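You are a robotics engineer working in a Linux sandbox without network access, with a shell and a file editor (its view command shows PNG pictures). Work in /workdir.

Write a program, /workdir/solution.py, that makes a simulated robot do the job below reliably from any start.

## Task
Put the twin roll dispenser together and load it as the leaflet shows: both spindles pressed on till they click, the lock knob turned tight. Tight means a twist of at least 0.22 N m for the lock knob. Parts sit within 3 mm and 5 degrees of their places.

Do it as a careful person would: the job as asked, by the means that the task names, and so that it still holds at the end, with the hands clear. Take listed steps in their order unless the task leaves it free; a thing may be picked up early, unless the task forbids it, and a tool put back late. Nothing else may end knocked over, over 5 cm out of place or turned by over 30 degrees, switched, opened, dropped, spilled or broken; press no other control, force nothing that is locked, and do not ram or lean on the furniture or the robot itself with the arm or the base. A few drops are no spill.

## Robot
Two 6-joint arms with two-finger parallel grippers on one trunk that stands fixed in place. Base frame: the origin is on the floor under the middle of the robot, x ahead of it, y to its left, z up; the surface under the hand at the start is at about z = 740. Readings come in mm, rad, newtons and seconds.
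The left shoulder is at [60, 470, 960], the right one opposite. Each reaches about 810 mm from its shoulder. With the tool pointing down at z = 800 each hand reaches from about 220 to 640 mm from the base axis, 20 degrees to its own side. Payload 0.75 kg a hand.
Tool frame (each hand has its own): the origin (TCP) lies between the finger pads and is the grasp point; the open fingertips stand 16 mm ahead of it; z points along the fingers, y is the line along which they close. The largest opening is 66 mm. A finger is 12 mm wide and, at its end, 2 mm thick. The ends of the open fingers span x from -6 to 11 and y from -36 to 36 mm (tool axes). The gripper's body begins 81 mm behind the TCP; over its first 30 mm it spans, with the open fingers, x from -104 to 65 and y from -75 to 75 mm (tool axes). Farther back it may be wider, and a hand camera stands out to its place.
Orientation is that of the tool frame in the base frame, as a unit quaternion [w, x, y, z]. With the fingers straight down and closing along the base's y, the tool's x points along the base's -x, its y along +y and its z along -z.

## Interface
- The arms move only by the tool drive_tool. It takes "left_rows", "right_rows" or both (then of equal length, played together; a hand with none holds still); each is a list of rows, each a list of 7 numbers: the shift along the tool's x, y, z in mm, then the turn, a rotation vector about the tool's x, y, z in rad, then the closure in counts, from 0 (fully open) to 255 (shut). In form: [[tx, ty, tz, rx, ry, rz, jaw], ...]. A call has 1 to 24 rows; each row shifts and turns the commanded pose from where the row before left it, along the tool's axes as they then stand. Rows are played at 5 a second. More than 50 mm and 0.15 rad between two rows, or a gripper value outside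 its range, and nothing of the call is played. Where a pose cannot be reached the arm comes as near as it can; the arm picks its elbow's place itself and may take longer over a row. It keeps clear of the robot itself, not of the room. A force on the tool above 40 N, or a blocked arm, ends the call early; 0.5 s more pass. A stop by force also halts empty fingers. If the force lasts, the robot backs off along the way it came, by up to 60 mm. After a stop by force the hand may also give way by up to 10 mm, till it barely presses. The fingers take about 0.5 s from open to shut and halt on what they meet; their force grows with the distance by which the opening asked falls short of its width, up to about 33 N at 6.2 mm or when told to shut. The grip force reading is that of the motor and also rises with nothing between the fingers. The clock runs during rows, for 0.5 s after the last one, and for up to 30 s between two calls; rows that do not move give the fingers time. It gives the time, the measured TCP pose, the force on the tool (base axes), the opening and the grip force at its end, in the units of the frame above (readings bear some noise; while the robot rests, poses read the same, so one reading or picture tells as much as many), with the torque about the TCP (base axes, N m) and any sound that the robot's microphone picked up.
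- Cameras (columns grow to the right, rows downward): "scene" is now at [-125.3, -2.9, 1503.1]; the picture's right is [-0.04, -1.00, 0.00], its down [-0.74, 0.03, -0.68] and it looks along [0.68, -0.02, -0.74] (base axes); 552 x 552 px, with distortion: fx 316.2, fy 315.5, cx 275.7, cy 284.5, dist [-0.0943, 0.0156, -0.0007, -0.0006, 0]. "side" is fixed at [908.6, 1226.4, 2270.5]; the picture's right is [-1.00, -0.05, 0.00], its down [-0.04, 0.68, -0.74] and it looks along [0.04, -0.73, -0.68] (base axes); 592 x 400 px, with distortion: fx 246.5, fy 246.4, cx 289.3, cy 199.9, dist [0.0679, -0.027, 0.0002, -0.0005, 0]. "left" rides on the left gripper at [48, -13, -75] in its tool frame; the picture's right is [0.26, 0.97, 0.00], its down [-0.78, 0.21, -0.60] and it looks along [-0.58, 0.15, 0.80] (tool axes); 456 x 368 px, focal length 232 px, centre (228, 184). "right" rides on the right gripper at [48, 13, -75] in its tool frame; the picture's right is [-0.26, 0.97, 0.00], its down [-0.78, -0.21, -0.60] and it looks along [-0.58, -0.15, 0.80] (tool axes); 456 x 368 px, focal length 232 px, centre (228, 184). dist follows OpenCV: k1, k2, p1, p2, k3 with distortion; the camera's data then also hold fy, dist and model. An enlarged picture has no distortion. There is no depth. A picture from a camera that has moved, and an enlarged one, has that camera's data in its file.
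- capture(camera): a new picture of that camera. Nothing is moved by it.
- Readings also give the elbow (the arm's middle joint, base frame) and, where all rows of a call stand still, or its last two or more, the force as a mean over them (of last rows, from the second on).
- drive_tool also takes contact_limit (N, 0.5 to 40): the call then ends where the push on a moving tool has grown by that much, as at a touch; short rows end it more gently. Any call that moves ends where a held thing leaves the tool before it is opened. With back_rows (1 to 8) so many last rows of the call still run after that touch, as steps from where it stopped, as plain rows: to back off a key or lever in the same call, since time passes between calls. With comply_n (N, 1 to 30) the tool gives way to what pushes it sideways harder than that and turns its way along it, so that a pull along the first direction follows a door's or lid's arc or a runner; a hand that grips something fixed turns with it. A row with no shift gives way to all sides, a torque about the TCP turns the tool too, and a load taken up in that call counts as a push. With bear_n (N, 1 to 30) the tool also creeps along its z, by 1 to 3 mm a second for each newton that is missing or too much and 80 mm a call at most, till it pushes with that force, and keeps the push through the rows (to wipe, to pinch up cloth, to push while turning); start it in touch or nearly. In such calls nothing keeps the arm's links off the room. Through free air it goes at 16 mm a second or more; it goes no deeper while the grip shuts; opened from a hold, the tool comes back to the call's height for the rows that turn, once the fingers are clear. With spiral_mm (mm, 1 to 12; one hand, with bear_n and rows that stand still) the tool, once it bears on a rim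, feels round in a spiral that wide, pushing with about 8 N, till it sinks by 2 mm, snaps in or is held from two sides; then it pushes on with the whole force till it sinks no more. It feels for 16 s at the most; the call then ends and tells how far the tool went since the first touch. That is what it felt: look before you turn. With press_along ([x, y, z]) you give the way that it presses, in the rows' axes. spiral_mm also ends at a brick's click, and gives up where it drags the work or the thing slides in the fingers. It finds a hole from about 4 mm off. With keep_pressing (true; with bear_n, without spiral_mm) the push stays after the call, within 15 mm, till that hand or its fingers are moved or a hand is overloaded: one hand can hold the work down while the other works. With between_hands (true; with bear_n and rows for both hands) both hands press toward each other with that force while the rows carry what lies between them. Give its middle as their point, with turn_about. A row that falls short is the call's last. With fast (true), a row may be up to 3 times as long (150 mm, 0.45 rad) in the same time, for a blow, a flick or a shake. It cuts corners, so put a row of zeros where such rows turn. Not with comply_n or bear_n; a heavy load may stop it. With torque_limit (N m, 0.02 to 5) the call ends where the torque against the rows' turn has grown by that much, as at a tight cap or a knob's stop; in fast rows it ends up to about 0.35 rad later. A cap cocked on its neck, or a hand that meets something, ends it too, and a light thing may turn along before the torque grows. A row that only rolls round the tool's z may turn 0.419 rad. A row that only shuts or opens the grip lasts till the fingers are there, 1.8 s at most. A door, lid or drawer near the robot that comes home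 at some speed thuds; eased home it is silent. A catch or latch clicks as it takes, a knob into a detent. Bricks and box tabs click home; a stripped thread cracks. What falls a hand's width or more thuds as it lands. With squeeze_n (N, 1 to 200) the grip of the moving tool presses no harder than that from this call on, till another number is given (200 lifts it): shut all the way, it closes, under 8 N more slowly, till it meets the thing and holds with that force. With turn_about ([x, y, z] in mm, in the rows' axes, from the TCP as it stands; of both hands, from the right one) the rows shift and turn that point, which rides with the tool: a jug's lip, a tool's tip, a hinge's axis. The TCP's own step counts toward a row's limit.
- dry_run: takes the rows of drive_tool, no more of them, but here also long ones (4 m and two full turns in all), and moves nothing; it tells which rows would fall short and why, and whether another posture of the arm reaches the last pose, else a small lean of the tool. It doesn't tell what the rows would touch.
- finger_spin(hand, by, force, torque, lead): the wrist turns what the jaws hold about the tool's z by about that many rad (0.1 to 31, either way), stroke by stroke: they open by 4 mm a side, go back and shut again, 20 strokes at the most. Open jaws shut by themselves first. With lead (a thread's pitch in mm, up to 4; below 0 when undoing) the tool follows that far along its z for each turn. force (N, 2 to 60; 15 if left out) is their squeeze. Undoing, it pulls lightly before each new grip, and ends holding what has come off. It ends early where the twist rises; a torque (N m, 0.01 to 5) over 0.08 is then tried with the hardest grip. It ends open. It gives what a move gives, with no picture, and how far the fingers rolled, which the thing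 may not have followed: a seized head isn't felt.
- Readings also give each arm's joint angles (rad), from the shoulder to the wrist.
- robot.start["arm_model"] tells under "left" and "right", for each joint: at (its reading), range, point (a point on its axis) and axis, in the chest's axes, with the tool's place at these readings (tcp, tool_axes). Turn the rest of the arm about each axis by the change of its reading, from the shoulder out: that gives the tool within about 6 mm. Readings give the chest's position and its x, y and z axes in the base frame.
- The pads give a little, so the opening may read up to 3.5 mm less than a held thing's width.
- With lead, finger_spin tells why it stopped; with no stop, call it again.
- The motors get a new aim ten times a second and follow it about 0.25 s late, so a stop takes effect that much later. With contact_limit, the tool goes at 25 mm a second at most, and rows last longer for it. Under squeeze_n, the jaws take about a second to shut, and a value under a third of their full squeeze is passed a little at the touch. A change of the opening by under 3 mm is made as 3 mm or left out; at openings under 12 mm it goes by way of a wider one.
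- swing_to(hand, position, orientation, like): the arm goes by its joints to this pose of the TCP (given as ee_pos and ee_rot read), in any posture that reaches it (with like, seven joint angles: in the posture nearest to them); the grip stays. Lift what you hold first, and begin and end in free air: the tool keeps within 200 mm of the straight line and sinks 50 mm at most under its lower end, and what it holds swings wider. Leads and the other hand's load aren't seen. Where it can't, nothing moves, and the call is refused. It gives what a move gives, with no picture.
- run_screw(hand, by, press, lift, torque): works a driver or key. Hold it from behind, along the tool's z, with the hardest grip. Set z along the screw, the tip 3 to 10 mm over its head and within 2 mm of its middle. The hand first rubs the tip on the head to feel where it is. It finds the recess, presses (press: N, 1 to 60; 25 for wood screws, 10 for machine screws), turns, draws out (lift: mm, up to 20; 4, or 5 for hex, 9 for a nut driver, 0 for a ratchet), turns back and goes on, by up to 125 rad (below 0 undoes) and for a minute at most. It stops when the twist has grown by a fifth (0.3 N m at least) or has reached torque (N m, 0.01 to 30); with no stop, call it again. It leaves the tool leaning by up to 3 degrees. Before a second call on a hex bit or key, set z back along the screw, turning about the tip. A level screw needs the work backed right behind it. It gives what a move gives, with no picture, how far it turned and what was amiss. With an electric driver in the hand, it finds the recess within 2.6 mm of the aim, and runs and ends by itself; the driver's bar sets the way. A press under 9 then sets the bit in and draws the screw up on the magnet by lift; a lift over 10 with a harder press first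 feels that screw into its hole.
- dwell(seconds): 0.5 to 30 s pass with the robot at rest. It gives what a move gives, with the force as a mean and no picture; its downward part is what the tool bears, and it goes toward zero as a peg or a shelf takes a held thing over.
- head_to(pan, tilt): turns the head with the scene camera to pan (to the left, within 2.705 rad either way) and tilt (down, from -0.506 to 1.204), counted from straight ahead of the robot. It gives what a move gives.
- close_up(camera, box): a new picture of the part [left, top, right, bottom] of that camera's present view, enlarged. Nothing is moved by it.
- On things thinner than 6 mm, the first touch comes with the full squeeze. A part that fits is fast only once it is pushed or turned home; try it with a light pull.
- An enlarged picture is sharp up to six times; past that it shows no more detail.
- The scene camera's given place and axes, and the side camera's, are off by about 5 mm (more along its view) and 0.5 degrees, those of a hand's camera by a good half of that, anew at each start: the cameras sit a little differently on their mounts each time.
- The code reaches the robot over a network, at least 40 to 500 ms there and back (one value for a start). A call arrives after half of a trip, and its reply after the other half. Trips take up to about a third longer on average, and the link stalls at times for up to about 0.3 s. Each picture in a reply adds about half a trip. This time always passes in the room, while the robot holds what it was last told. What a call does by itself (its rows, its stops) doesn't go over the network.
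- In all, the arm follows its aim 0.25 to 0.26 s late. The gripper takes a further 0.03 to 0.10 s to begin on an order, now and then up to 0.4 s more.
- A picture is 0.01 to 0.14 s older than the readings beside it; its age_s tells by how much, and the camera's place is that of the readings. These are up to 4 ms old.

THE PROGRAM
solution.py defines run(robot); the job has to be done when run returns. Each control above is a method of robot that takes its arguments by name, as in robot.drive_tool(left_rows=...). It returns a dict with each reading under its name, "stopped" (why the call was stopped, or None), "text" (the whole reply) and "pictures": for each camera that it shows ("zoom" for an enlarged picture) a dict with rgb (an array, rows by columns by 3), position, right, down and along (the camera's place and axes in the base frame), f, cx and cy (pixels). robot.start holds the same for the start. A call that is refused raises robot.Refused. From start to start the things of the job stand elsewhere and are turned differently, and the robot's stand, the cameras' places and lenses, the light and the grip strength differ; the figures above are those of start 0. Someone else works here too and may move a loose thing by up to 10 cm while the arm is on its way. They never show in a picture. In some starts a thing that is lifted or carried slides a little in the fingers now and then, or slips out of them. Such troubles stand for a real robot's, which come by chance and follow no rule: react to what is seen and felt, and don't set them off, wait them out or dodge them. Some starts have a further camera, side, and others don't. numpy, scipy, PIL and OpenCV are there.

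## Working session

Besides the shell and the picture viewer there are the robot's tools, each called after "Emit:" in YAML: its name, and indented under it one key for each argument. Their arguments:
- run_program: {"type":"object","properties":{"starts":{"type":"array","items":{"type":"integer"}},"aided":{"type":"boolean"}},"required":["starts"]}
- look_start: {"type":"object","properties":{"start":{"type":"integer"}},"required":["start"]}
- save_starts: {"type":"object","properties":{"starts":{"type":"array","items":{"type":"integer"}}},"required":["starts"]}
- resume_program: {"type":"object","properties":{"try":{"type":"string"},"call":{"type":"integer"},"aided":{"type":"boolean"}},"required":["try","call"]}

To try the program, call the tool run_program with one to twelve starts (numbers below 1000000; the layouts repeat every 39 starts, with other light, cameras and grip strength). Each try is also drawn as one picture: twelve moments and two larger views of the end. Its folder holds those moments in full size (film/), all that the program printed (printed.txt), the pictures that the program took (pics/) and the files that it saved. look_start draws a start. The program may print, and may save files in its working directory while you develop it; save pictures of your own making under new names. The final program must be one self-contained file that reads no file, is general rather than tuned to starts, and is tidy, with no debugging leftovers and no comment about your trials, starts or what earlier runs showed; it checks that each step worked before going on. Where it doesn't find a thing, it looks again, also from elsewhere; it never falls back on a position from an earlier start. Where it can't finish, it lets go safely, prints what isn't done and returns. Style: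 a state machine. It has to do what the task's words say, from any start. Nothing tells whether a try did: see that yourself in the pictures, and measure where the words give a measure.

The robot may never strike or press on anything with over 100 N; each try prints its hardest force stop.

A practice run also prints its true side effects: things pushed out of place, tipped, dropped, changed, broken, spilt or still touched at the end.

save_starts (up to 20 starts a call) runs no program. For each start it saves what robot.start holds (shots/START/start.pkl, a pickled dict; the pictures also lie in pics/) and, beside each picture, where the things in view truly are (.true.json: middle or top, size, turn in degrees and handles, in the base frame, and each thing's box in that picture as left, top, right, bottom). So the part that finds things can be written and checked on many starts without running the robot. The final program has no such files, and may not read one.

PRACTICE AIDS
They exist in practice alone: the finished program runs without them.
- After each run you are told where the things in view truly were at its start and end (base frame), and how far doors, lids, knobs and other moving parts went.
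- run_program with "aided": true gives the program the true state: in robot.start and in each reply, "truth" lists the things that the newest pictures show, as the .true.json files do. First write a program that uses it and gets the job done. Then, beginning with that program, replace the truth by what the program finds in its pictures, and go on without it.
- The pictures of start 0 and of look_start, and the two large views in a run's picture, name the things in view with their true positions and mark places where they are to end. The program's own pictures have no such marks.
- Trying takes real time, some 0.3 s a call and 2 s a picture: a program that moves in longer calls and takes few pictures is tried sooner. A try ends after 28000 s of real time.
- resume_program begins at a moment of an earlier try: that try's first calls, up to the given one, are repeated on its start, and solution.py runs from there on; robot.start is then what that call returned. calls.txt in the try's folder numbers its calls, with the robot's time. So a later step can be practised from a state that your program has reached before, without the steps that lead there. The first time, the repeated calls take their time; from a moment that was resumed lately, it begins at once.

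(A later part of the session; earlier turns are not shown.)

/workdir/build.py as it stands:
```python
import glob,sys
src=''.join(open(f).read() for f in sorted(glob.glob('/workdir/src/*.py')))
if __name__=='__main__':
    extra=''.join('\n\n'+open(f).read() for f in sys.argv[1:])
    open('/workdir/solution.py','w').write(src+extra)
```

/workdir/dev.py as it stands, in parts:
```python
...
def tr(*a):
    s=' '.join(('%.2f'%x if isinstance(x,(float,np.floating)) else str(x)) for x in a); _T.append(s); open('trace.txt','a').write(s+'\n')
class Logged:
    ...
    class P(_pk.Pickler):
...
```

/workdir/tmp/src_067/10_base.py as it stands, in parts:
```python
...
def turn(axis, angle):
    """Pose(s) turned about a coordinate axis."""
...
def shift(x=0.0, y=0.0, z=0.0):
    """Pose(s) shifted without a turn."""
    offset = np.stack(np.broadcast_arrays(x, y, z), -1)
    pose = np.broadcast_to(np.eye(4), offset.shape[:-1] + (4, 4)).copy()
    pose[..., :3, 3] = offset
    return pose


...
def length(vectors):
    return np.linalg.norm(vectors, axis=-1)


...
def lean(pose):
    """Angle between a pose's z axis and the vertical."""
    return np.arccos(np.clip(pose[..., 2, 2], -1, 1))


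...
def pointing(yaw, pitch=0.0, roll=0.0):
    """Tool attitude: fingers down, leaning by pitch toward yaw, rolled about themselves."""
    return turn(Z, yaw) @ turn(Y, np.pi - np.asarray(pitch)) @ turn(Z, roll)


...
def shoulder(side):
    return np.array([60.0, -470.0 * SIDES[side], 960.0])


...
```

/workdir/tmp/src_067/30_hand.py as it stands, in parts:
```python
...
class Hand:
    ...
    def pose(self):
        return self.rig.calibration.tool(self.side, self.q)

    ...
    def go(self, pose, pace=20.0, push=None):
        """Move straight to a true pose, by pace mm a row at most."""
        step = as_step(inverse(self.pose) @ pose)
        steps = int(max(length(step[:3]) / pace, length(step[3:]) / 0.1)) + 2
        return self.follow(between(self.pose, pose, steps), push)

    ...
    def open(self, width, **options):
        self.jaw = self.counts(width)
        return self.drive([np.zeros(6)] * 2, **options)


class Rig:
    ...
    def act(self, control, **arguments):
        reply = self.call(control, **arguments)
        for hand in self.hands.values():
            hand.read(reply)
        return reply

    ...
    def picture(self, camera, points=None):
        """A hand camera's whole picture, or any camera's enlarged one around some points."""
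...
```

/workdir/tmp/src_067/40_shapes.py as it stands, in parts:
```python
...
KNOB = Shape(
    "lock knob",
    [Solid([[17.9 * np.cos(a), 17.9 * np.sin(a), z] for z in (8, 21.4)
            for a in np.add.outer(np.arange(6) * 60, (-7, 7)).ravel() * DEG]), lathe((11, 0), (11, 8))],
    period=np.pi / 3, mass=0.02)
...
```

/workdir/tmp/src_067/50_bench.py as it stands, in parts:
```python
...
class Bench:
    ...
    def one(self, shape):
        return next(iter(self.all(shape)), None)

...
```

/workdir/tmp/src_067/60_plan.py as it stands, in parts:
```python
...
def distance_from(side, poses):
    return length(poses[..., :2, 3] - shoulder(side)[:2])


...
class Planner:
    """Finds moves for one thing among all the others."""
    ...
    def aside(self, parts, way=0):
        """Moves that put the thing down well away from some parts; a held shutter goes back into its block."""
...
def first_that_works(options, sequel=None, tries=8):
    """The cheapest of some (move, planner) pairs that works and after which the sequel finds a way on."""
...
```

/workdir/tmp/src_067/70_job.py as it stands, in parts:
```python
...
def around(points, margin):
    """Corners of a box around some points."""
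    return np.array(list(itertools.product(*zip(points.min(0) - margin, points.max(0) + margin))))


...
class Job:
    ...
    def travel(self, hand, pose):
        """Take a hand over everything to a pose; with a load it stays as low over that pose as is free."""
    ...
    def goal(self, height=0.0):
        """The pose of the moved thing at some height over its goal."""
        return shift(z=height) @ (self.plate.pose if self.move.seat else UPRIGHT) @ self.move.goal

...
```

```bash
cd /workdir; cat > hook.py <<'E'
def STOP(job,name):
    if name!='check': return False
    knob=job.bench.one(KNOB); P=Planner(job.rig,job.bench,knob)
    mv=first_that_works([(m,P) for m in P.aside([t for t in job.bench.things if t is not knob]) if lean(m.grip)>3 and distance_from(m.hand.side,m.goal)<480])
    if not mv: tr('no spot'); return True
    hand=mv.hand; spot=mv.goal[:3,3]; rng=np.random.default_rng(int(spot[1]+1000)); off=None
    job.bench.things.remove(knob)
    for i in range(14):
        job.rig.picture('scene',around(np.array([spot,knob.middle]),150))
        t=next((t for t in job.rig.robot.truth if 'knob' in t['name']),None)
        if not t: tr('lost'); break
        c=np.array(t['centre'],float)
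        if off is None: off=knob.middle-c
        tr('STATE',c,t['tilt'])
        c=c+off; knob.pose=shift(c[0],c[1],740)
        if distance_from(hand.side,shift(*c))>560 or c[2]<700: break
        az=np.arctan2(*(c-shoulder(hand.side))[1::-1])
        pick=shift(c[0],c[1],759)@pointing(az)
        try:
            hand.jaw=0; job.travel(hand,shift(z=50)@pick); hand.go(pick,10); hand.open(0,squeeze_n=200.)
            h=rng.uniform(30,170); a=rng.uniform(0,6.3); v=rng.uniform(0,30)*np.array([np.cos(a),np.sin(a),0])
            job.travel(hand,shift(*(np.r_[spot[:2],759+h]-2.5*v))@pointing(az))
            r=np.r_[hand.pose[:3,:3].T@v,0,rng.uniform(-.04,.04),rng.uniform(-.1,.1)]
            job.rig.act('drive_tool',**{hand.side+'_rows':[[*map(float,r),j] for j in (255,255,0,0,0)]}); hand.command=hand.read_pose; hand.jaw=0
            tr('   drop h %.0f v %.0f'%(h,length(v)*5)); hand.go(shift(z=60)@hand.pose); hand.go(shift(-60,0,0)@turn(Z,0)@hand.pose)
        except Trouble as e: tr('T',e); hand.open(66)
    return True
E
python3 build.py dev.py
```

```text
(no output)
```

Emit:
run_program:
  starts: [0,1,2,4,5,6]
  aided: true

```text
start 0: the program ran to its end; ended at 199 s after 123 calls; force stops 13, the hardest at 58 N; side effects: none; picture: runs/068_start0/film.png
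truly, at the start (base frame, mm): back plate middle [480.0, 0.0, 811.0], turned -90.0 degrees; dispenser cover middle [426.0, -402.0, 805.0], turned -165.0 degrees; shutter middle [309.0, -197.0, 793.0], turned -116.0 degrees; brake ring middle [276.0, 407.0, 745.0], turned 144.0 degrees; pink toilet roll middle [315.0, 21.0, 789.0], turned -73.0 degrees; brake ring middle [300.0, 306.0, 745.0], turned 53.0 degrees; pink toilet roll middle [431.0, 402.0, 789.0], turned 118.0 degrees; lock knob middle [284.0, -88.0, 751.0], turned 50.0 degrees; roll spindle middle [612.0, 71.0, 758.0], turned 84.0 degrees; roll spindle middle [382.0, 224.0, 758.0], turned 175.0 degrees; slotted block middle [309.0, -197.0, 754.0], turned -116.0 degrees
truly, at the end (base frame, mm): back plate middle [480.0, 0.0, 811.0], turned -90.0 degrees; dispenser cover middle [381.0, -459.0, 805.0], turned -172.0 degrees; shutter middle [309.0, -197.0, 793.0], turned -116.0 degrees; brake ring middle [276.0, 407.0, 745.0], turned 144.0 degrees; pink toilet roll middle [315.0, 21.0, 789.0], turned -73.0 degrees; brake ring middle [300.0, 306.0, 745.0], turned 53.0 degrees; pink toilet roll middle [431.0, 402.0, 789.0], turned 118.0 degrees; lock knob middle [313.0, -606.0, 751.0], turned -100.0 degrees; roll spindle middle [612.0, 71.0, 758.0], turned 84.0 degrees; roll spindle middle [382.0, 224.0, 758.0], turned 175.0 degrees; slotted block middle [309.0, -197.0, 754.0], turned -116.0 degrees
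end 123 calls 199s sim 140s real seated 0

start 1: the program ran to its end; ended at 311 s after 143 calls; force stops 0; side effects: dp knob on the floor; picture: runs/068_start1/film.png
truly, at the start (base frame, mm): back plate middle [520.0, 25.0, 811.0], turned 82.0 degrees; dispenser cover middle [501.0, -299.0, 805.0], turned -84.0 degrees; shutter middle [345.0, -176.0, 793.0], turned -96.0 degrees; brake ring middle [302.0, 332.0, 745.0], turned -131.0 degrees; pink toilet roll middle [336.0, 61.0, 789.0], turned -127.0 degrees; brake ring middle [501.0, 523.0, 745.0], turned -30.0 degrees; pink toilet roll middle [508.0, 354.0, 789.0], turned -130.0 degrees; lock knob middle [350.0, -79.0, 751.0], turned 71.0 degrees; roll spindle middle [463.0, 215.0, 758.0], turned 23.0 degrees; roll spindle middle [325.0, 217.0, 758.0], turned -90.0 degrees; slotted block middle [345.0, -176.0, 754.0], turned -96.0 degrees
truly, at the end (base frame, mm): back plate middle [520.0, 25.0, 811.0], turned 82.0 degrees; dispenser cover middle [501.0, -299.0, 805.0], turned -84.0 degrees; shutter middle [345.0, -176.0, 793.0], turned -96.0 degrees; brake ring middle [302.0, 332.0, 745.0], turned -131.0 degrees; pink toilet roll middle [336.0, 61.0, 789.0], turned -127.0 degrees; brake ring middle [501.0, 523.0, 745.0], turned -30.0 degrees; pink toilet roll middle [508.0, 354.0, 789.0], turned -130.0 degrees; roll spindle middle [463.0, 215.0, 758.0], turned 23.0 degrees; roll spindle middle [325.0, 217.0, 758.0], turned -90.0 degrees
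end 143 calls 311s sim 185s real seated 0

start 2: the program ran to its end; ended at 352 s after 172 calls; force stops 0; side effects: none; picture: runs/068_start2/film.png
truly, at the start (base frame, mm): back plate middle [574.0, -114.0, 811.0], turned -108.0 degrees; dispenser cover middle [618.0, -429.0, 805.0], turned -51.0 degrees; shutter middle [352.0, -260.0, 793.0], turned -109.0 degrees; brake ring middle [453.0, 163.0, 745.0], turned 73.0 degrees; pink toilet roll middle [572.0, 127.0, 789.0], turned -157.0 degrees; brake ring middle [466.0, 371.0, 745.0], turned -163.0 degrees; pink toilet roll middle [598.0, 417.0, 789.0], turned 132.0 degrees; lock knob middle [359.0, -359.0, 751.0], turned 51.0 degrees; roll spindle middle [412.0, 49.0, 758.0], turned 57.0 degrees; roll spindle middle [343.0, -73.0, 758.0], turned 109.0 degrees; slotted block middle [352.0, -260.0, 754.0], turned -109.0 degrees
truly, at the end (base frame, mm): back plate middle [574.0, -114.0, 811.0], turned -108.0 degrees; dispenser cover middle [618.0, -429.0, 805.0], turned -51.0 degrees; shutter middle [352.0, -259.0, 793.0], turned -109.0 degrees; brake ring middle [453.0, 163.0, 745.0], turned 73.0 degrees; pink toilet roll middle [572.0, 127.0, 789.0], turned -157.0 degrees; brake ring middle [466.0, 371.0, 745.0], turned -163.0 degrees; pink toilet roll middle [598.0, 417.0, 789.0], turned 132.0 degrees; lock knob middle [415.0, -728.0, 751.0], turned -82.0 degrees; roll spindle middle [412.0, 49.0, 758.0], turned 57.0 degrees; roll spindle middle [343.0, -73.0, 758.0], turned 109.0 degrees; slotted block middle [352.0, -259.0, 754.0], turned -109.0 degrees
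end 172 calls 352s sim 217s real seated 0

start 4: the program ran to its end; ended at 73 s after 59 calls; force stops 0; side effects: none; picture: runs/068_start4/film.png
truly, at the start (base frame, mm): back plate middle [549.0, -70.0, 811.0], turned 96.0 degrees; dispenser cover middle [432.0, -428.0, 805.0], turned 176.0 degrees; shutter middle [329.0, -268.0, 793.0], turned -63.0 degrees; brake ring middle [328.0, 204.0, 745.0], turned 128.0 degrees; pink toilet roll middle [478.0, 160.0, 789.0], turned 13.0 degrees; brake ring middle [376.0, 440.0, 745.0], turned -142.0 degrees; pink toilet roll middle [635.0, 364.0, 789.0], turned 24.0 degrees; lock knob middle [618.0, -283.0, 751.0], turned 163.0 degrees; roll spindle middle [325.0, 15.0, 758.0], turned 61.0 degrees; roll spindle middle [328.0, -113.0, 758.0], turned -80.0 degrees; slotted block middle [329.0, -268.0, 754.0], turned -63.0 degrees
truly, at the end (base frame, mm): back plate middle [549.0, -70.0, 811.0], turned 96.0 degrees; dispenser cover middle [432.0, -428.0, 805.0], turned 176.0 degrees; shutter middle [329.0, -268.0, 793.0], turned -63.0 degrees; brake ring middle [328.0, 204.0, 745.0], turned 128.0 degrees; pink toilet roll middle [478.0, 160.0, 789.0], turned 13.0 degrees; brake ring middle [376.0, 440.0, 745.0], turned -142.0 degrees; pink toilet roll middle [635.0, 364.0, 789.0], turned 24.0 degrees; lock knob middle [618.0, -283.0, 751.0], turned 163.0 degrees; roll spindle middle [325.0, 15.0, 758.0], turned 61.0 degrees; roll spindle middle [328.0, -113.0, 758.0], turned -80.0 degrees
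end 59 calls 68s sim 72s real seated 0

start 5: the program ran to its end; ended at 135 s after 77 calls; force stops 0; side effects: dp knob on the floor; picture: runs/068_start5/film.png
truly, at the start (base frame, mm): back plate middle [490.0, -29.0, 811.0], turned -87.0 degrees; dispenser cover middle [603.0, -399.0, 805.0], turned 1.0 degrees; shutter middle [338.0, -304.0, 793.0], turned -108.0 degrees; brake ring middle [349.0, 275.0, 745.0], turned 87.0 degrees; pink toilet roll middle [461.0, 196.0, 789.0], turned -79.0 degrees; brake ring middle [334.0, 168.0, 745.0], turned -18.0 degrees; pink toilet roll middle [518.0, 364.0, 789.0], turned -98.0 degrees; lock knob middle [322.0, -423.0, 751.0], turned -43.0 degrees; roll spindle middle [355.0, 67.0, 758.0], turned 125.0 degrees; roll spindle middle [334.0, -93.0, 758.0], turned 110.0 degrees; slotted block middle [338.0, -304.0, 754.0], turned -108.0 degrees
truly, at the end (base frame, mm): back plate middle [512.0, -78.0, 811.0], turned -87.0 degrees; dispenser cover middle [603.0, -399.0, 805.0], turned 1.0 degrees; shutter middle [338.0, -304.0, 793.0], turned -108.0 degrees; brake ring middle [349.0, 275.0, 745.0], turned 87.0 degrees; pink toilet roll middle [461.0, 196.0, 789.0], turned -79.0 degrees; brake ring middle [334.0, 168.0, 745.0], turned -18.0 degrees; pink toilet roll middle [518.0, 364.0, 789.0], turned -98.0 degrees; roll spindle middle [355.0, 67.0, 758.0], turned 125.0 degrees; roll spindle middle [334.0, -93.0, 758.0], turned 110.0 degrees; slotted block middle [338.0, -304.0, 754.0], turned -108.0 degrees
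end 77 calls 134s sim 97s real seated 0

start 6: the program ran to its end; ended at 180 s after 101 calls; force stops 0; side effects: dp knob on the floor; picture: runs/068_start6/film.png
truly, at the start (base frame, mm): back plate middle [437.0, -133.0, 811.0], turned -87.0 degrees; dispenser cover middle [623.0, -477.0, 805.0], turned 153.0 degrees; shutter middle [379.0, -375.0, 793.0], turned -107.0 degrees; brake ring middle [418.0, 306.0, 745.0], turned -64.0 degrees; pink toilet roll middle [618.0, 144.0, 789.0], turned -81.0 degrees; brake ring middle [338.0, 72.0, 745.0], turned 87.0 degrees; pink toilet roll middle [555.0, 295.0, 789.0], turned 18.0 degrees; lock knob middle [311.0, -280.0, 751.0], turned 39.0 degrees; roll spindle middle [600.0, -173.0, 758.0], turned 63.0 degrees; roll spindle middle [592.0, 4.0, 758.0], turned 74.0 degrees; slotted block middle [379.0, -375.0, 754.0], turned -107.0 degrees
truly, at the end (base frame, mm): back plate middle [437.0, -133.0, 811.0], turned -87.0 degrees; dispenser cover middle [623.0, -477.0, 805.0], turned 153.0 degrees; shutter middle [379.0, -375.0, 793.0], turned -107.0 degrees; brake ring middle [418.0, 306.0, 745.0], turned -64.0 degrees; pink toilet roll middle [618.0, 144.0, 789.0], turned -81.0 degrees; brake ring middle [338.0, 72.0, 745.0], turned 87.0 degrees; pink toilet roll middle [555.0, 295.0, 789.0], turned 18.0 degrees; roll spindle middle [600.0, -173.0, 758.0], turned 63.0 degrees; roll spindle middle [592.0, 4.0, 758.0], turned 74.0 degrees; slotted block middle [379.0, -375.0, 754.0], turned -107.0 degrees
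end 101 calls 180s sim 132s real seated 0
```

```bash
cd /workdir && cat hook.py | head -60 && cp hook.py tmp/hook_drop.py && : > hook.py && python3 build.py dev.py && ls runs | tail -8 && grep -h -E "STATE|drop|lost" runs/068*/trace.txt | cut -c1-200 | head -80
```

```text
def STOP(job,name):
    if name!='check': return False
    knob=job.bench.one(KNOB); P=Planner(job.rig,job.bench,knob)
    mv=first_that_works([(m,P) for m in P.aside([t for t in job.bench.things if t is not knob]) if lean(m.grip)>3 and distance_from(m.hand.side,m.goal)<480])
    if not mv: tr('no spot'); return True
    hand=mv.hand; spot=mv.goal[:3,3]; rng=np.random.default_rng(int(spot[1]+1000)); off=None
    job.bench.things.remove(knob)
    for i in range(14):
        job.rig.picture('scene',around(np.array([spot,knob.middle]),150))
        t=next((t for t in job.rig.robot.truth if 'knob' in t['name']),None)
        if not t: tr('lost'); break
        c=np.array(t['centre'],float)
        if off is None: off=knob.middle-c
        tr('STATE',c,t['tilt'])
        c=c+off; knob.pose=shift(c[0],c[1],740)
        if distance_from(hand.side,shift(*c))>560 or c[2]<700: break
        az=np.arctan2(*(c-shoulder(hand.side))[1::-1])
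        pick=shift(c[0],c[1],759)@pointing(az)
        try:
            hand.jaw=0; job.travel(hand,shift(z=50)@pick); hand.go(pick,10); hand.open(0,squeeze_n=200.)
            h=rng.uniform(30,170); a=rng.uniform(0,6.3); v=rng.uniform(0,30)*np.array([np.cos(a),np.sin(a),0])
            job.travel(hand,shift(*(np.r_[spot[:2],759+h]-2.5*v))@pointing(az))
            r=np.r_[hand.pose[:3,:3].T@v,0,rng.uniform(-.04,.04),rng.uniform(-.1,.1)]
            job.rig.act('drive_tool',**{hand.side+'_rows':[[*map(float,r),j] for j in (255,255,0,0,0)]}); hand.command=hand.read_pose; hand.jaw=0
            tr('   drop h %.0f v %.0f'%(h,length(v)*5)); hand.go(shift(z=60)@hand.pose); hand.go(shift(-60,0,0)@turn(Z,0)@hand.pose)
        except Trouble as e: tr('T',e); hand.open(66)
    return True
067_start239
067_start240
068_start0
068_start1
068_start2
068_start4
068_start5
068_start6
STATE [284. -88. 751.] 0
   drop h 146 v 116
STATE [ 313. -606.  751.] 180
STATE [ 313. -606.  751.] 180
STATE [ 313. -606.  751.] 180
STATE [ 313. -606.  751.] 180
STATE [ 313. -606.  751.] 180
STATE [ 313. -606.  751.] 180
STATE [ 313. -606.  751.] 180
STATE [ 313. -606.  751.] 180
STATE [ 313. -606.  751.] 180
STATE [ 313. -606.  751.] 180
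STATE [ 313. -606.  751.] 180
STATE [ 313. -606.  751.] 180
STATE [ 313. -606.  751.] 180
STATE [350. -79. 751.] 0
   drop h 75 v 26
STATE [ 291. -612.  751.] 0
   drop h 140 v 96
STATE [ 233. -582.  751.] 180
   drop h 149 v 48
STATE [ 275. -615.  751.] 180
   drop h 52 v 41
STATE [ 293. -613.  751.] 180
   drop h 35 v 114
STATE [ 315. -606.  751.] 180
   drop h 119 v 125
STATE [ 307. -612.  751.] 180
   drop h 75 v 11
STATE [ 280. -607.  751.] 180
   drop h 133 v 80
STATE [ 310. -619.  751.] 180
   drop h 49 v 124
STATE [ 282. -627.  751.] 180
   drop h 116 v 54
STATE [ -631. -1106.    18.] 90
STATE [ 359. -359.  751.] 0
   drop h 146 v 116
STATE [ 293. -693.  751.] 180
   drop h 111 v 7
STATE [ 333. -664.  751.] 180
   drop h 158 v 146
STATE [ 351. -664.  751.] 180
   drop h 109 v 138
STATE [ 351. -645.  751.] 180
   drop h 88 v 148
STATE [ 328. -648.  751.] 180
   drop h 81 v 42
STATE [ 351. -680.  751.] 180
   drop h 94 v 133
STATE [ 318. -663.  751.] 180
   drop h 73 v 38
STATE [ 301. -650.  751.] 180
   drop h 35 v 140
STATE [ 303. -659.  751.] 180
   drop h 105 v 91
STATE [ 322. -654.  751.] 180
   drop h 41 v 48
STATE [ 338. -671.  751.] 180
   drop h 98 v 50
STATE [ 333. -655.  751.] 180
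   drop h 162 v 70
STATE [ 333. -670.  751.] 180
   drop h 128 v 129
STATE [ 618. -283.  751.] 0
STATE [ 322. -423.  751.] 0
   drop h 146 v 116
STATE [ 366. -648.  754.] 42
   drop h 111 v 7
STATE [ 375. -721.   11.] 180
STATE [ 311. -280.  751.] 0
   drop h 146 v 116
STATE [ 450. -656.  758.] 90
   drop h 111 v 7
STATE [ 398. -655.  758.] 90
   drop h 158 v 146
STATE [ 413. -663.  758.] 90
   drop h 109 v 138
STATE [ 417. -694.  758.] 90
   drop h 88 v 148
```

```bash
cd /workdir && wc -l src/* && cat src/70_job*
```

```text
   162 src/10_base.py
   176 src/20_view.py
    68 src/25_calib.py
   262 src/30_hand.py
   183 src/40_shapes.py
   260 src/45_vision.py
   247 src/50_bench.py
   498 src/60_plan.py
   591 src/70_job.py
  2447 total


# ------------------------------------------------------------------ the job

# Postures for the calibration, for the right arm: x, y, z, then pitch, tilt and roll in degrees.
TOUR = ((340, -470, 960, 0, 0, 0), (330, -250, 1000, -15, 0, 0), (380, -80, 950, 0, 0, -69),
        (420, -130, 960, 22, 0, 75), (520, -300, 950, 15, 0, 143), (520, -440, 960, 0, 0, -143),
        (450, -540, 1000, -10, 0, 75), (400, -350, 950, 0, 22, 29), (420, -220, 950, 0, -22, -29),
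        (470, -30, 960, 35, 0, 0))
# Postures from which a hand camera looks behind things.
OUTLOOKS = ((440, -620, 1050, 0, 0, -140), (520, -540, 1050, 30, 0, -140), (480, -380, 1050, 15, 0, -140),
            (580, -260, 1050, 30, 0, -140), (600, -540, 1050, 15, 0, 140))

# The twist reading at which the knob counts as tight: what is asked for, plus the wrist's own friction.
TIGHT = 0.22 + 0.1
LEAD = 1.25 / (2 * np.pi)
# How far above its seat the cover is when its top meets the post.
ON_POST_TIP = 25.0


def tour_posture(x, y, z, pitch, tilt, roll):
    facing = turn(Z, np.arctan2(*(np.array([x, y]) - shoulder("right")[:2])[::-1]))
    return joints_for("right", shift(x, y, z) @ facing @ turn(X, tilt * DEG) @ pointing(0, pitch * DEG, roll * DEG))


def around(points, margin):
    """Corners of a box around some points."""
    return np.array(list(itertools.product(*zip(points.min(0) - margin, points.max(0) + margin))))


def holds(hand, thing):
    """Whether the shut fingers stand as far apart as the thing is wide."""
    return max(HANDLING[thing.shape].width - 7, 1) < hand.width < HANDLING[thing.shape].width + 7


class Job:
    """The state machine. Each state is a method that does its work and returns the next state.

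    calibrate -> survey -> check -> choose -> approach -> grip -> transport -> align -> insert
    (-> press or tighten) -> release -> survey, until all seats are filled. search looks for a
    part that the survey does not show. A Trouble leads to recover, and too many to give_up.
    """

    MOST_SETBACKS = 12
    MOST_PLANS = 60
    MOST_STROKES = 13

    def __init__(self, robot):
        self.rig, self.bench, self.seats = Rig(robot), Bench(), leaflet()
        self.wood_tones, self.move, self.plans, self.setbacks = {}, None, 0, []
        self.searched, self.strokes, self.snug = False, 0, False

    def run(self, state):
        while state:
            try:
                state = state()
            except (Trouble, ValueError, LookupError, cv2.error) as trouble:
                state = self.after(trouble)

    def after(self, trouble):
        """Count a setback against the present step of the leaflet; gives the state that deals with it."""
        print(f"Setback: {trouble}.")
        self.setbacks.append(len(self.empty))
        if self.move:
            self.move.thing.mishaps += 1
        return self.recover if self.setbacks.count(len(self.empty)) < self.MOST_SETBACKS else self.give_up

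    # -------- helpers

    @property
    def plate(self):
        return self.bench.one(PLATE)

    @property
    def empty(self):
        return [seat for seat in self.seats if not seat.part]

    def load_of(self, hand):
        return next((thing for thing in self.bench.things if thing.carrier is hand), None)

    def travel(self, hand, pose):
        """Take a hand over everything to a pose; with a load it stays as low over that pose as is free."""
        load = self.load_of(hand)
        points = hand_points(hand.width)
        near, wide = (self.bench.relief(margin) for margin in (3, 21))
        if load:
            points = np.vstack([points, carry(inverse(hand.pose), skin(self.bench.with_riders(load), 16))])
            pose = shift(z=wide.depth(pose[None], points)[0] + 40) @ pose
        hand.follow(route(hand, hand.pose, pose, points, near, wide, hand.load)[0])

    def park(self, hand):
        """Take a hand out of the scene camera's way; with a load it stays over the bench."""
        if self.load_of(hand):
            self.travel(hand, self.rig.calibration.tool(hand.side, hand.q * (0, 1, 1, 1, 1, 1)))
        elif abs(hand.q - PARKED).max() > 0.1:
            self.travel(hand, self.rig.calibration.tool(hand.side, PARKED))
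            hand.swing(PARKED)

    def prepare(self, view):
        """Make a fresh view ready for finding things in it."""
        view.robot = [body for hand in self.rig.hands.values() for body in hand.bodies(view.camera)]
        if view.camera == "scene":
            view.robot.append((UPRIGHT, DECK))
        return sort_colours(view, self.bench.region(view), self.wood_tones)

    def look(self, camera, points=None):
        view = self.rig.view(camera, points)
        return [self.prepare(view)] if view else []

    def goal(self, height=0.0):
        """The pose of the moved thing at some height over its goal."""
        return shift(z=height) @ (self.plate.pose if self.move.seat else UPRIGHT) @ self.move.goal

    def tool_at(self, height):
        return self.goal(height) @ inverse(self.move.thing.local)

    def height(self):
        return self.move.thing.middle[2] - carry(self.goal(), self.move.thing.shape.middle[None])[0, 2]

    def poise(self, height, tolerance=0.9):
        """Hold the thing just above its goal, as exactly as the arm can."""
        self.move.hand.settle(self.tool_at(height), tolerance, self.move.thing.local[:3, 3])

    def sink(self, floor, force=9.0, step=9.0, most=20):
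        """Lower the held thing to a height over its goal, or till a force holds it up; gives the height.

        Where it stalls, the arm pushes harder, by most newtons at the most.
        """
        hand, push = self.move.hand, 0
        while (height := self.height()) > floor + 2 and push <= most:
            hand.go(self.tool_at(max(height - step, floor)), 4, push)
            self.confirm_hold()
            if self.height() > height - 1:
                if hand.forces[2] > force:
                    break
                push, step = push + 5, min(step, 5)
        return self.height()

    def feel_way_on(self, mouth, **gently):
        """Lower the held thing past a height at which it may catch; if it does, try a little to each side."""
        move, goal = self.move, self.move.goal
        for radius, angle in [(0, 0), *itertools.product((1.7, 3.2), np.arange(0, 720, 144) * DEG)]:
            move.goal = shift(radius * np.cos(angle), radius * np.sin(angle)) @ goal
            if radius:
                self.poise(mouth + 5)
            if self.sink(mouth - 7, **gently) < mouth - 4:
                return
        raise Trouble(f"the {move.thing.shape.name} does not find its way on")

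    def let_go(self):
        hand = self.move.hand
        hand.load = 0.0
        hand.go(hand.pose, push=0)
        hand.open(HANDLING[self.move.thing.shape].opening)

    def set_down(self, hand, thing):
        """Carry a held thing to a free spot, if there is a way, and lower it there until it rests."""
        with contextlib.suppress(Trouble):
            if move := Strategy(self.rig, self.bench, self.seats).putting_aside(thing):
                hand.follow(Planner(self.rig, self.bench, thing).carrying(move, hand.pose)[0])
        self.move = Move(0, hand, thing, inverse(thing.local), shift(z=TABLE - thing.points[:, 2].min()) @ thing.pose, 0)
        with contextlib.suppress(Trouble):
            self.sink(-2)
        self.release()

    def confirm_hold(self):
        if not holds(self.move.hand, self.move.thing):
            raise Trouble(f"the {self.move.thing.shape.name} is not in the hand")

    def inspect(self, plate_too=True):
        """Look where the plate is and how the held thing lies in the fingers.

        If it is hidden, or has not shown in several grips, it is taken to lie as it was gripped.
        """
        hand, thing = self.move.hand, self.move.thing
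        points = around(np.vstack([thing.points, self.plate.points]), 12)
        views = self.look(hand.side, points) + self.look("scene", points)
        if plate_too:
            self.inspect_plate(views)
        before, fits = thing.local, []
        for slide, swing in itertools.product((0, 10), (0, -12, 12, -24, 24)):
            thing.pose = shift(z=-slide) @ hand.pose @ turn(Y, swing * DEG) @ before
            score = judge(thing, views, self.bench.hiding(thing), IN_HAND, frame=hand.pose)
            if score is None and not fits:
                thing.local = before
                return
            fits.append(((score or 0) - 0.18 * bool(swing) - 0.1 * bool(slide), coverage(views[0], thing), thing.local))
            if (score or 0) > 0.65:
                break
        most = max(entry[1] for entry in fits) + 1
        score, _, thing.local = max(fits, key=lambda entry: entry[0] + 1.5 * entry[1] / most)
        if score < FAINT:
            thing.local = before
            if thing.mishaps < 4:
                thing.mishaps += 1
                raise Trouble(f"the {thing.shape.name} does not show in the hand")

    def inspect_plate(self, views):
        """Refit the plate. Under the cover its edges mislead, so there only a clear shift counts."""
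        plate, before = self.plate, self.plate.pose
        enough = max(SURE - 0.1 * self.move.thing.mishaps, FAINT)
        score = self.bench.track(plate, views, enough)
        if score is not None and score < enough:
            raise Trouble("the back plate is no longer where it was")
        if self.move.thing.shape is COVER and length(plate.points - carry(before, PLATE.points)).max() < 4:
            plate.pose = before

    def side_views(self, thing, bearings):
        """Look at a thing's long sides with the moving hand's camera, toward about some bearings; the handiest first."""
        hand = self.move.hand
        hand.jaw = 0
        bearings, skews, gaps = np.reshape(np.meshgrid(bearings, (-0.45, 0, 0.45), (40, 100, 160)), (3, -1))
        tools = shift(*thing.pose[:3, 3]) @ turn(Z, bearings + skews) @ shift(-thing.shape.high[1] - gaps, 0, 240) @ pointing(0)
        costs = strain(self.rig.calibration.joints(hand.side, tools)) + abs(skews) + 80 / gaps
        costs[self.bench.relief(21).depth(tools, hand_points(hand.OPENING)) > -30] = np.inf
        for i in np.argsort(costs)[:min(np.isfinite(costs).sum(), 4)]:
            self.travel(hand, tools[i])
            yield self.look(hand.side, around(thing.points, 20))

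    # -------- states

    def calibrate(self):
        """Fit the errors of the cameras and the arms to the grain of the bench."""
        rig, calibration = self.rig, self.rig.calibration
        for hand in rig.hands.values():
            hand.swing(PARKED)
        tiles = [rig.picture("scene", around(np.array([[x, y, TABLE]]), (125, 125, 0)))
                 for x in (370, 660) for y in range(-560, 561, 280)]
        given = picture_pose(tiles[0])
        grain = BenchMap([View("scene", tile, given) for tile in tiles])
        for side, hand in rig.hands.items():
            for x, y, *rest in TOUR if not calibration.knows(side) else ():
                hand.swing(tour_posture(x, y - 25 * (len(self.setbacks) % 3), *rest))
                picture = rig.picture(side)
                view = View(side, picture, picture_pose(picture))
                if matches := grain.locate(view):
                    calibration.add(view, picture_pose(picture), hand.q, matches, given)
            hand.swing(PARKED)
        if not all(map(calibration.knows, SIDES)):
            raise Trouble("a hand camera does not recognise the bench")
        calibration.solve(given)
        return self.survey

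    def survey(self):
        """With the arms out of the way, find where everything stands."""
        bench = self.bench
        for hand in self.rig.hands.values():
            self.park(hand)
        tiles = [self.rig.view("scene", around(np.array([[560, y, TABLE]]), (350, 190, 0)))
                 for y in (-185, 185, -555, 555)]
        view = BenchMap(tiles).view
        if not bench.top.any():
            bench.outline_top(view)
        bench.update(self.prepare(view))
        return self.check if self.plate else self.search

    def check(self):
        """See that the part that was put on last sits in its place; if not, it is loose again.

        The spindles and the knob are known to be fast by their click and by the twist.
        """
        seat = self.move and self.move.seat
        if not seat or not seat.part or seat.shape in (SPINDLE, KNOB):
            return self.choose
        part = seat.part
        views = self.look("scene", around(np.vstack([part.points, self.plate.points]), 12))
        if seat.shape is not COVER:
            self.bench.track(self.plate, views)
        if seat.shape is SHUTTER:
            views += next(self.side_views(part, heading(self.plate.pose) + np.pi / 2), [])
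        seen = self.bench.find_over(part, views, seat.mouth + 12)
        self.park(self.move.hand)
        if seen and seen.middle[2] < part.middle[2] + 5 and lean(seen.pose) < 6 * DEG:
            return self.choose
        seat.part = None
        self.bench.things.remove(part)
        self.bench.dropped.add(part.shape)
        if seen:
            self.bench.things.append(seen)
        raise Trouble(f"the {seat.shape.name} does not sit in its place")

    def search(self):
        """Look for missing parts from above, with the hand cameras."""
        bench = self.bench
        self.searched = True
        for hand in [hand for hand in self.rig.hands.values() if not self.load_of(hand)]:
            for x, y, *attitude in OUTLOOKS:
                if bench.missing():
                    self.travel(hand, self.rig.calibration.tool(hand.side, tour_posture(x, y, *attitude)))
                    bench.search(self.look(hand.side)[0])
            self.park(hand)
        for shape in (PLATE, self.empty[0].shape):
            if not bench.loose(shape):
                raise Trouble(f"the {shape.name} does not show")
        return self.choose

    def choose(self):
        """Plan the next move: a part to its seat or to a stopover, or the plate into better reach."""
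        if not self.empty:
            print("The dispenser is put together and loaded.")
            return None
        if self.strokes:
            return self.revisit
        self.plans += 1
        if self.plans > self.MOST_PLANS:
            return self.give_up
        shape = self.empty[0].shape
        if not self.bench.loose(shape) or (self.bench.missing() and not self.searched):
            return self.search
        unfinished = self.move if self.move and self.load_of(self.move.hand) else None
        self.move = Strategy(self.rig, self.bench, self.empty).next_move() or unfinished
        if not self.move:
            raise Trouble(f"there is no way to fit the {shape.name}")
        if self.move.thing.carrier:
            return self.transport
        return self.approach if self.move.thing.oriented else self.orient

    def orient(self):
        """Look at the cover's long sides from close by, until it is clear which of them has the window."""
        cover = self.move.thing
        for views in self.side_views(cover, heading(cover.pose) + np.array([90, 270]) * DEG):
            if self.bench.reorient(cover, views) > 0.05:
                break
        cover.oriented = True
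        return self.choose

    def approach(self):
        """Bring the open hand over the thing and see that it is still there, the way round that it was taken to be."""
        move, hand, thing = self.move, self.move.hand, self.move.thing
        self.park(next(other for other in self.rig.hands.values() if other is not hand))
        hand.jaw = hand.counts(HANDLING[thing.shape].opening)
        self.travel(hand, shift(z=PICK_HOVER) @ thing.pose @ move.grip)
        before, points = Thing(thing.shape, thing.pose), around(thing.points, 15)
        views = self.look(hand.side, points) + self.look("scene", points)
        score = self.bench.track(thing, views)
        if lies(thing.pose):
            self.bench.reorient(thing, views)
            if thing.pose[:3, 2] @ before.pose[:3, 2] < 0:
                return self.choose
        if score is not None and score < SURE or length(thing.middle - before.middle) > 10:
            raise Trouble(f"the {thing.shape.name} is no longer where it was")
        return self.grip

    def grip(self):
        """Lower the fingers around the thing, step by step in case they meet something, and shut them."""
        move, hand, thing = self.move, self.move.hand, self.move.thing
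        way, pick = HANDLING[thing.shape], thing.pose @ move.grip
        hand.settle(shift(z=PICK_HOVER - 10) @ pick, 2.0)
        for height in (20, 4):
            hand.go(shift(z=height) @ pick, 8)
            if hand.pose[2, 3] > pick[2, 3] + height + 6:
                raise Trouble(f"the fingers met something over the {thing.shape.name}")
        hand.settle(pick, 1.2)
        self.rig.clicked = False
        hand.open(0, squeeze_n=way.squeeze)
        self.confirm_hold()
        thing.put_on(hand)
        thing.local = shift(y=inverse(move.grip)[1, 3] - thing.local[1, 3]) @ thing.local
        hand.load = self.bench.mass(thing)
        return self.transport

    def transport(self):
        """Carry the thing over everything until it is right above its goal."""
        move, hand = self.move, self.move.hand
        move.grip = inverse(move.thing.local)
        path, _ = Planner(self.rig, self.bench, move.thing).carrying(move, hand.pose)
        if move.seat:
            path = path[:(length(path[:, :2, 3] - path[-1, :2, 3]) < 0.3).argmax() + 1]
        hand.follow(path)
        self.confirm_hold()
        return self.align if move.seat else self.lower

    def align(self):
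        """Set the thing just over its seat by what the cameras show."""
        move, hand, thing = self.move, self.move.hand, self.move.thing
        for _ in range(4):
            planned = self.tool_at(0)
            self.inspect()
            if length(carry(planned, FINGER.points) - carry(self.tool_at(0), FINGER.points)).max() > 12:
                return self.choose
            miss = length(thing.points - carry(self.goal(move.hover), thing.shape.points)).max()
            if self.height() > move.hover + 10:
                hand.go(self.tool_at(self.height()))
            self.poise(move.hover)
            if miss < 3:
                break
        return {SHUTTER: self.slot_in, COVER: self.close, KNOB: self.thread}.get(thing.shape, self.enter)

    def enter(self):
        """Start the thing onto its peg or spindle."""
        self.feel_way_on(self.move.seat.mouth)
        return self.press if self.move.thing.shape is SPINDLE else self.lower

    def lower(self):
        """Lower the thing to where it is let go, and see that nothing holds it off the bench."""
        move = self.move
        if self.sink(move.rise + 6 if move.seat and move.rise else -2) > move.rise + 8 and not move.seat:
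            self.inspect(plate_too=False)
            if self.height() > move.rise + 8 and move.thing.mishaps < 2:
                raise Trouble(f"the {move.thing.shape.name} does not reach the bench")
        return self.release

    def close(self):
        """Lower the cover over the rolls, with its front wall well clear of the shutter, and onto the post."""
        move, hand = self.move, self.move.hand
        for height in range(130, 35, -13):
            aim = self.goal(height) @ shift(y=-5) @ inverse(move.thing.local)
            hand.go(aim, 5)
            if length(hand.pose[:3, 3] - aim[:3, 3]) > 7:
                raise Trouble("the cover met something on its way down")
        self.poise(ON_POST_TIP + 6)
        self.feel_way_on(ON_POST_TIP, step=4.5, most=5)
        return self.drop_in

    def drop_in(self):
        """Lower the cover into the plate's rim; where it lands on the rim, lift it and try it turned a little."""
        move, hand, goal = self.move, self.move.hand, self.move.goal
        for twist in (0, 0.4, -0.4, 0, 0.8, -0.8, 1.3, -1.3, 2, -2):
            move.goal = goal @ turn(Z, twist * DEG)
            self.poise(14)
            if self.sink(-2, step=3.5, most=5) < 1.5:
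                return self.release
            hand.go(self.tool_at(16), 4, push=0)
            self.inspect(plate_too=False)
        raise Trouble("the cover does not drop into the plate's rim")

    def slot_in(self):
        """Dip the shutter's corner under the fingers into the slot, slide it to the slot's end and set it upright."""
        move, hand, mouth = self.move, self.move.hand, self.move.seat.mouth
        grip = inverse(move.thing.local)
        end = np.sign(grip[0, 3])
        corner = shift(end * SHUTTER.high[0])

        def lead(inset, across, height, tilt):
            hand.go(self.goal(height) @ slanted(grip, inset, across, tilt), 2, push=0)
            return (inverse(self.goal() @ corner) @ move.thing.pose @ corner)[:3, 3]

        inset = 7 + 7 * (move.thing.mishaps % 2)
        for offset in (0, 1.7, -1.7, 0, 3, -3):
            lead(inset, offset, mouth + 5, 8)
            hand.settle(self.goal(mouth + 5) @ slanted(grip, inset, offset), 1.0, (move.thing.local @ corner)[:3, 3])
            height, stalls = mouth + 5, 0
            while height > mouth - 5.5 and stalls < 2:
                before, (_, across, height) = height, lead(inset, offset, height - 4.5, 8)
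                stalls += height > before - 1
            if stalls < 2 and abs(across) < 5:
                along, across, height = lead(-5, across, mouth - 7, 7)
                if height < mouth - 2:
                    break
        else:
            raise Trouble("the shutter does not find its slot")
        lead(-end * along - 1, across, mouth - 6, -1)
        goal, move.goal = move.goal, move.goal @ shift(along, across)
        self.sink(-2)
        move.goal = goal
        return self.confirm_slot

    def confirm_slot(self):
        """See that the shutter's lower edge is all the way down in the slot before it is let go."""
        felt = self.height()
        self.inspect()
        corners = np.outer((-1, 1), SHUTTER.high * (1, 0, 0))
        misses = carry(inverse(self.goal()) @ self.move.thing.pose, corners) - corners
        allowed = 7 + 2 * self.move.thing.mishaps
        if felt > 5 or (abs(misses) > (allowed, 4.5, allowed)).any():
            raise Trouble("the shutter does not stand in its slot")
        return self.release

    def press(self):
        """Push a spindle down until it clicks."""
        hand = self.move.hand
        for push in range(14, 85, 7):
            if self.rig.clicked or hand.go(self.tool_at(max(0, self.height() - 4)), 4, push)["stopped"]:
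                break
        hand.go(self.tool_at(max(0, self.height())), push=0)
        if not self.rig.clicked:
            raise Trouble("the spindle did not click")
        return self.release

    def thread(self):
        """Set the knob on the post with the wrist turned back, and see that a first stroke draws it on."""
        move, hand, knob = self.move, self.move.hand, self.move.thing
        hand.roll(-hand.ROLL_RANGE - hand.rolled, 0.41)
        move.goal = move.goal @ turn(Z, heading(knob.pose) - heading(self.goal()))
        aim = np.zeros(2)
        for _ in range(4):
            hand.settle(shift(*aim) @ self.tool_at(move.seat.mouth + 3), 0.6, knob.local[:3, 3])
            touch = self.sink(0, 5, 3)
            miss = (knob.pose - self.goal())[:2, 3]
            aim -= 0.5 * miss
            if length(miss) < 1:
                break
        stroke = np.arange(0, 2 * hand.ROLL_RANGE, 0.14)
        hand.follow(self.goal(touch - 1 - LEAD * stroke) @ turn(Z, -stroke) @ inverse(knob.local), push=9)
        if 0.5 < touch - self.height() < 3.5:
            self.strokes = 1
            self.inspect()
            if length((knob.pose - self.goal())[:2, 3]) < 1.8:
                return self.regrip
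        self.strokes = 0
        hand.roll(-hand.ROLL_RANGE - 0.2 - hand.rolled, 0.41)
        hand.go(shift(z=12) @ hand.pose, 3, push=0)
        raise Trouble("the lock knob does not catch the thread")

    def screw(self):
        """Turn the knob by one stroke, pushing so that the dispenser does not turn along."""
        hand = self.move.hand
        hand.bear_down(8)
        self.snug = bool(hand.roll(hand.ROLL_RANGE - hand.rolled, 0.24, torque_limit=0.15)["stopped"])
        return self.regrip

    def tighten(self):
        """Turn the snug knob on in small steps until the twist shows that it is tight."""
        hand, twists, held = self.move.hand, [0], 0
        hand.bear_down(12)
        while len(twists) < 16 and held < TIGHT + 0.08 and self.height() > -4:
            hand.roll(0.08, 0.1)
            twists.append(hand.twist)
            held = max(held, np.mean(twists[-2:]))
        self.snug = held > TIGHT / 2
        return self.release if held > TIGHT else self.regrip

    def regrip(self):
        """Let the knob go, turn the wrist back and take the knob again where the camera shows it."""
        hand, knob = self.move.hand, self.move.thing
        self.let_go()
        knob.put_on(self.plate)
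        self.strokes += 1
        if self.strokes > self.MOST_STROKES:
            return self.give_up
        hand.roll(-KNOB.period * int((hand.ROLL_RANGE + 0.1 + hand.rolled) / KNOB.period), 0.41)
        seen = Thing(KNOB, shift(*knob.pose[:3, 3]) @ turn(Z, heading(knob.pose)))
        views = self.look(hand.side, around(knob.points, 10))
        if (judge(seen, views, [], ON_POST) or 0) > SURE:
            knob.pose = seen.pose
        yaw = heading(hand.pose) + wrap(6 * (heading(knob.pose) - heading(hand.pose))) / 6
        hand.settle(shift(*knob.pose[:3, 3] + (0, 0, 24)) @ turn(Z, yaw) @ turn(X, np.pi), 1.0)
        hand.open(0)
        knob.put_on(hand)
        if not holds(hand, knob) or self.strokes > 6 and not self.snug and self.height() > 5:
            self.strokes = 0
            raise Trouble("the lock knob is not on the thread")
        return self.tighten if self.snug else self.screw

    def revisit(self):
        """Come back to the knob that is on the post but not yet tight."""
        self.travel(self.move.hand, self.goal(35) @ self.move.grip)
        return self.regrip

    def release(self):
        """Open the fingers and note where the thing now is."""
        move, thing = self.move, self.move.thing
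        self.let_go()
        thing.put_on(self.plate if move.seat else None)
        thing.pose = self.goal()
        if move.seat:
            move.seat.part = thing
        return self.survey

    def recover(self):
        """Let go of what is not properly held or must not be lifted, and take stock."""
        if self.move:
            hand, thing, seat = self.move.hand, self.move.thing, self.move.seat
            if thing.carrier is hand and self.strokes:
                thing.put_on(self.plate)
            elif thing.carrier is hand and seat and seat.shape is SPINDLE and self.rig.clicked:
                return self.release
            elif thing.carrier is hand and not holds(hand, thing):
                if seat and seat.shape not in (SPINDLE, KNOB) and length((thing.pose - self.goal())[:2, 3]) < 12:
                    return self.release
                self.bench.drop(thing)
            if not self.load_of(hand):
                self.let_go()
        return self.survey if self.rig.calibration.values.any() else self.calibrate

    def give_up(self):
        """Put down what is held, take the hands away and tell what is left."""
        print("Not done:", ", ".join(seat.shape.name for seat in self.empty) + ".")
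        with contextlib.suppress(Trouble):
            self.recover()
        for hand in self.rig.hands.values():
            with contextlib.suppress(Trouble):
                if load := self.load_of(hand):
                    self.set_down(hand, load)
                self.park(hand)
        return None


def run(robot):
    job = Job(robot)
    job.run(job.calibrate)
```

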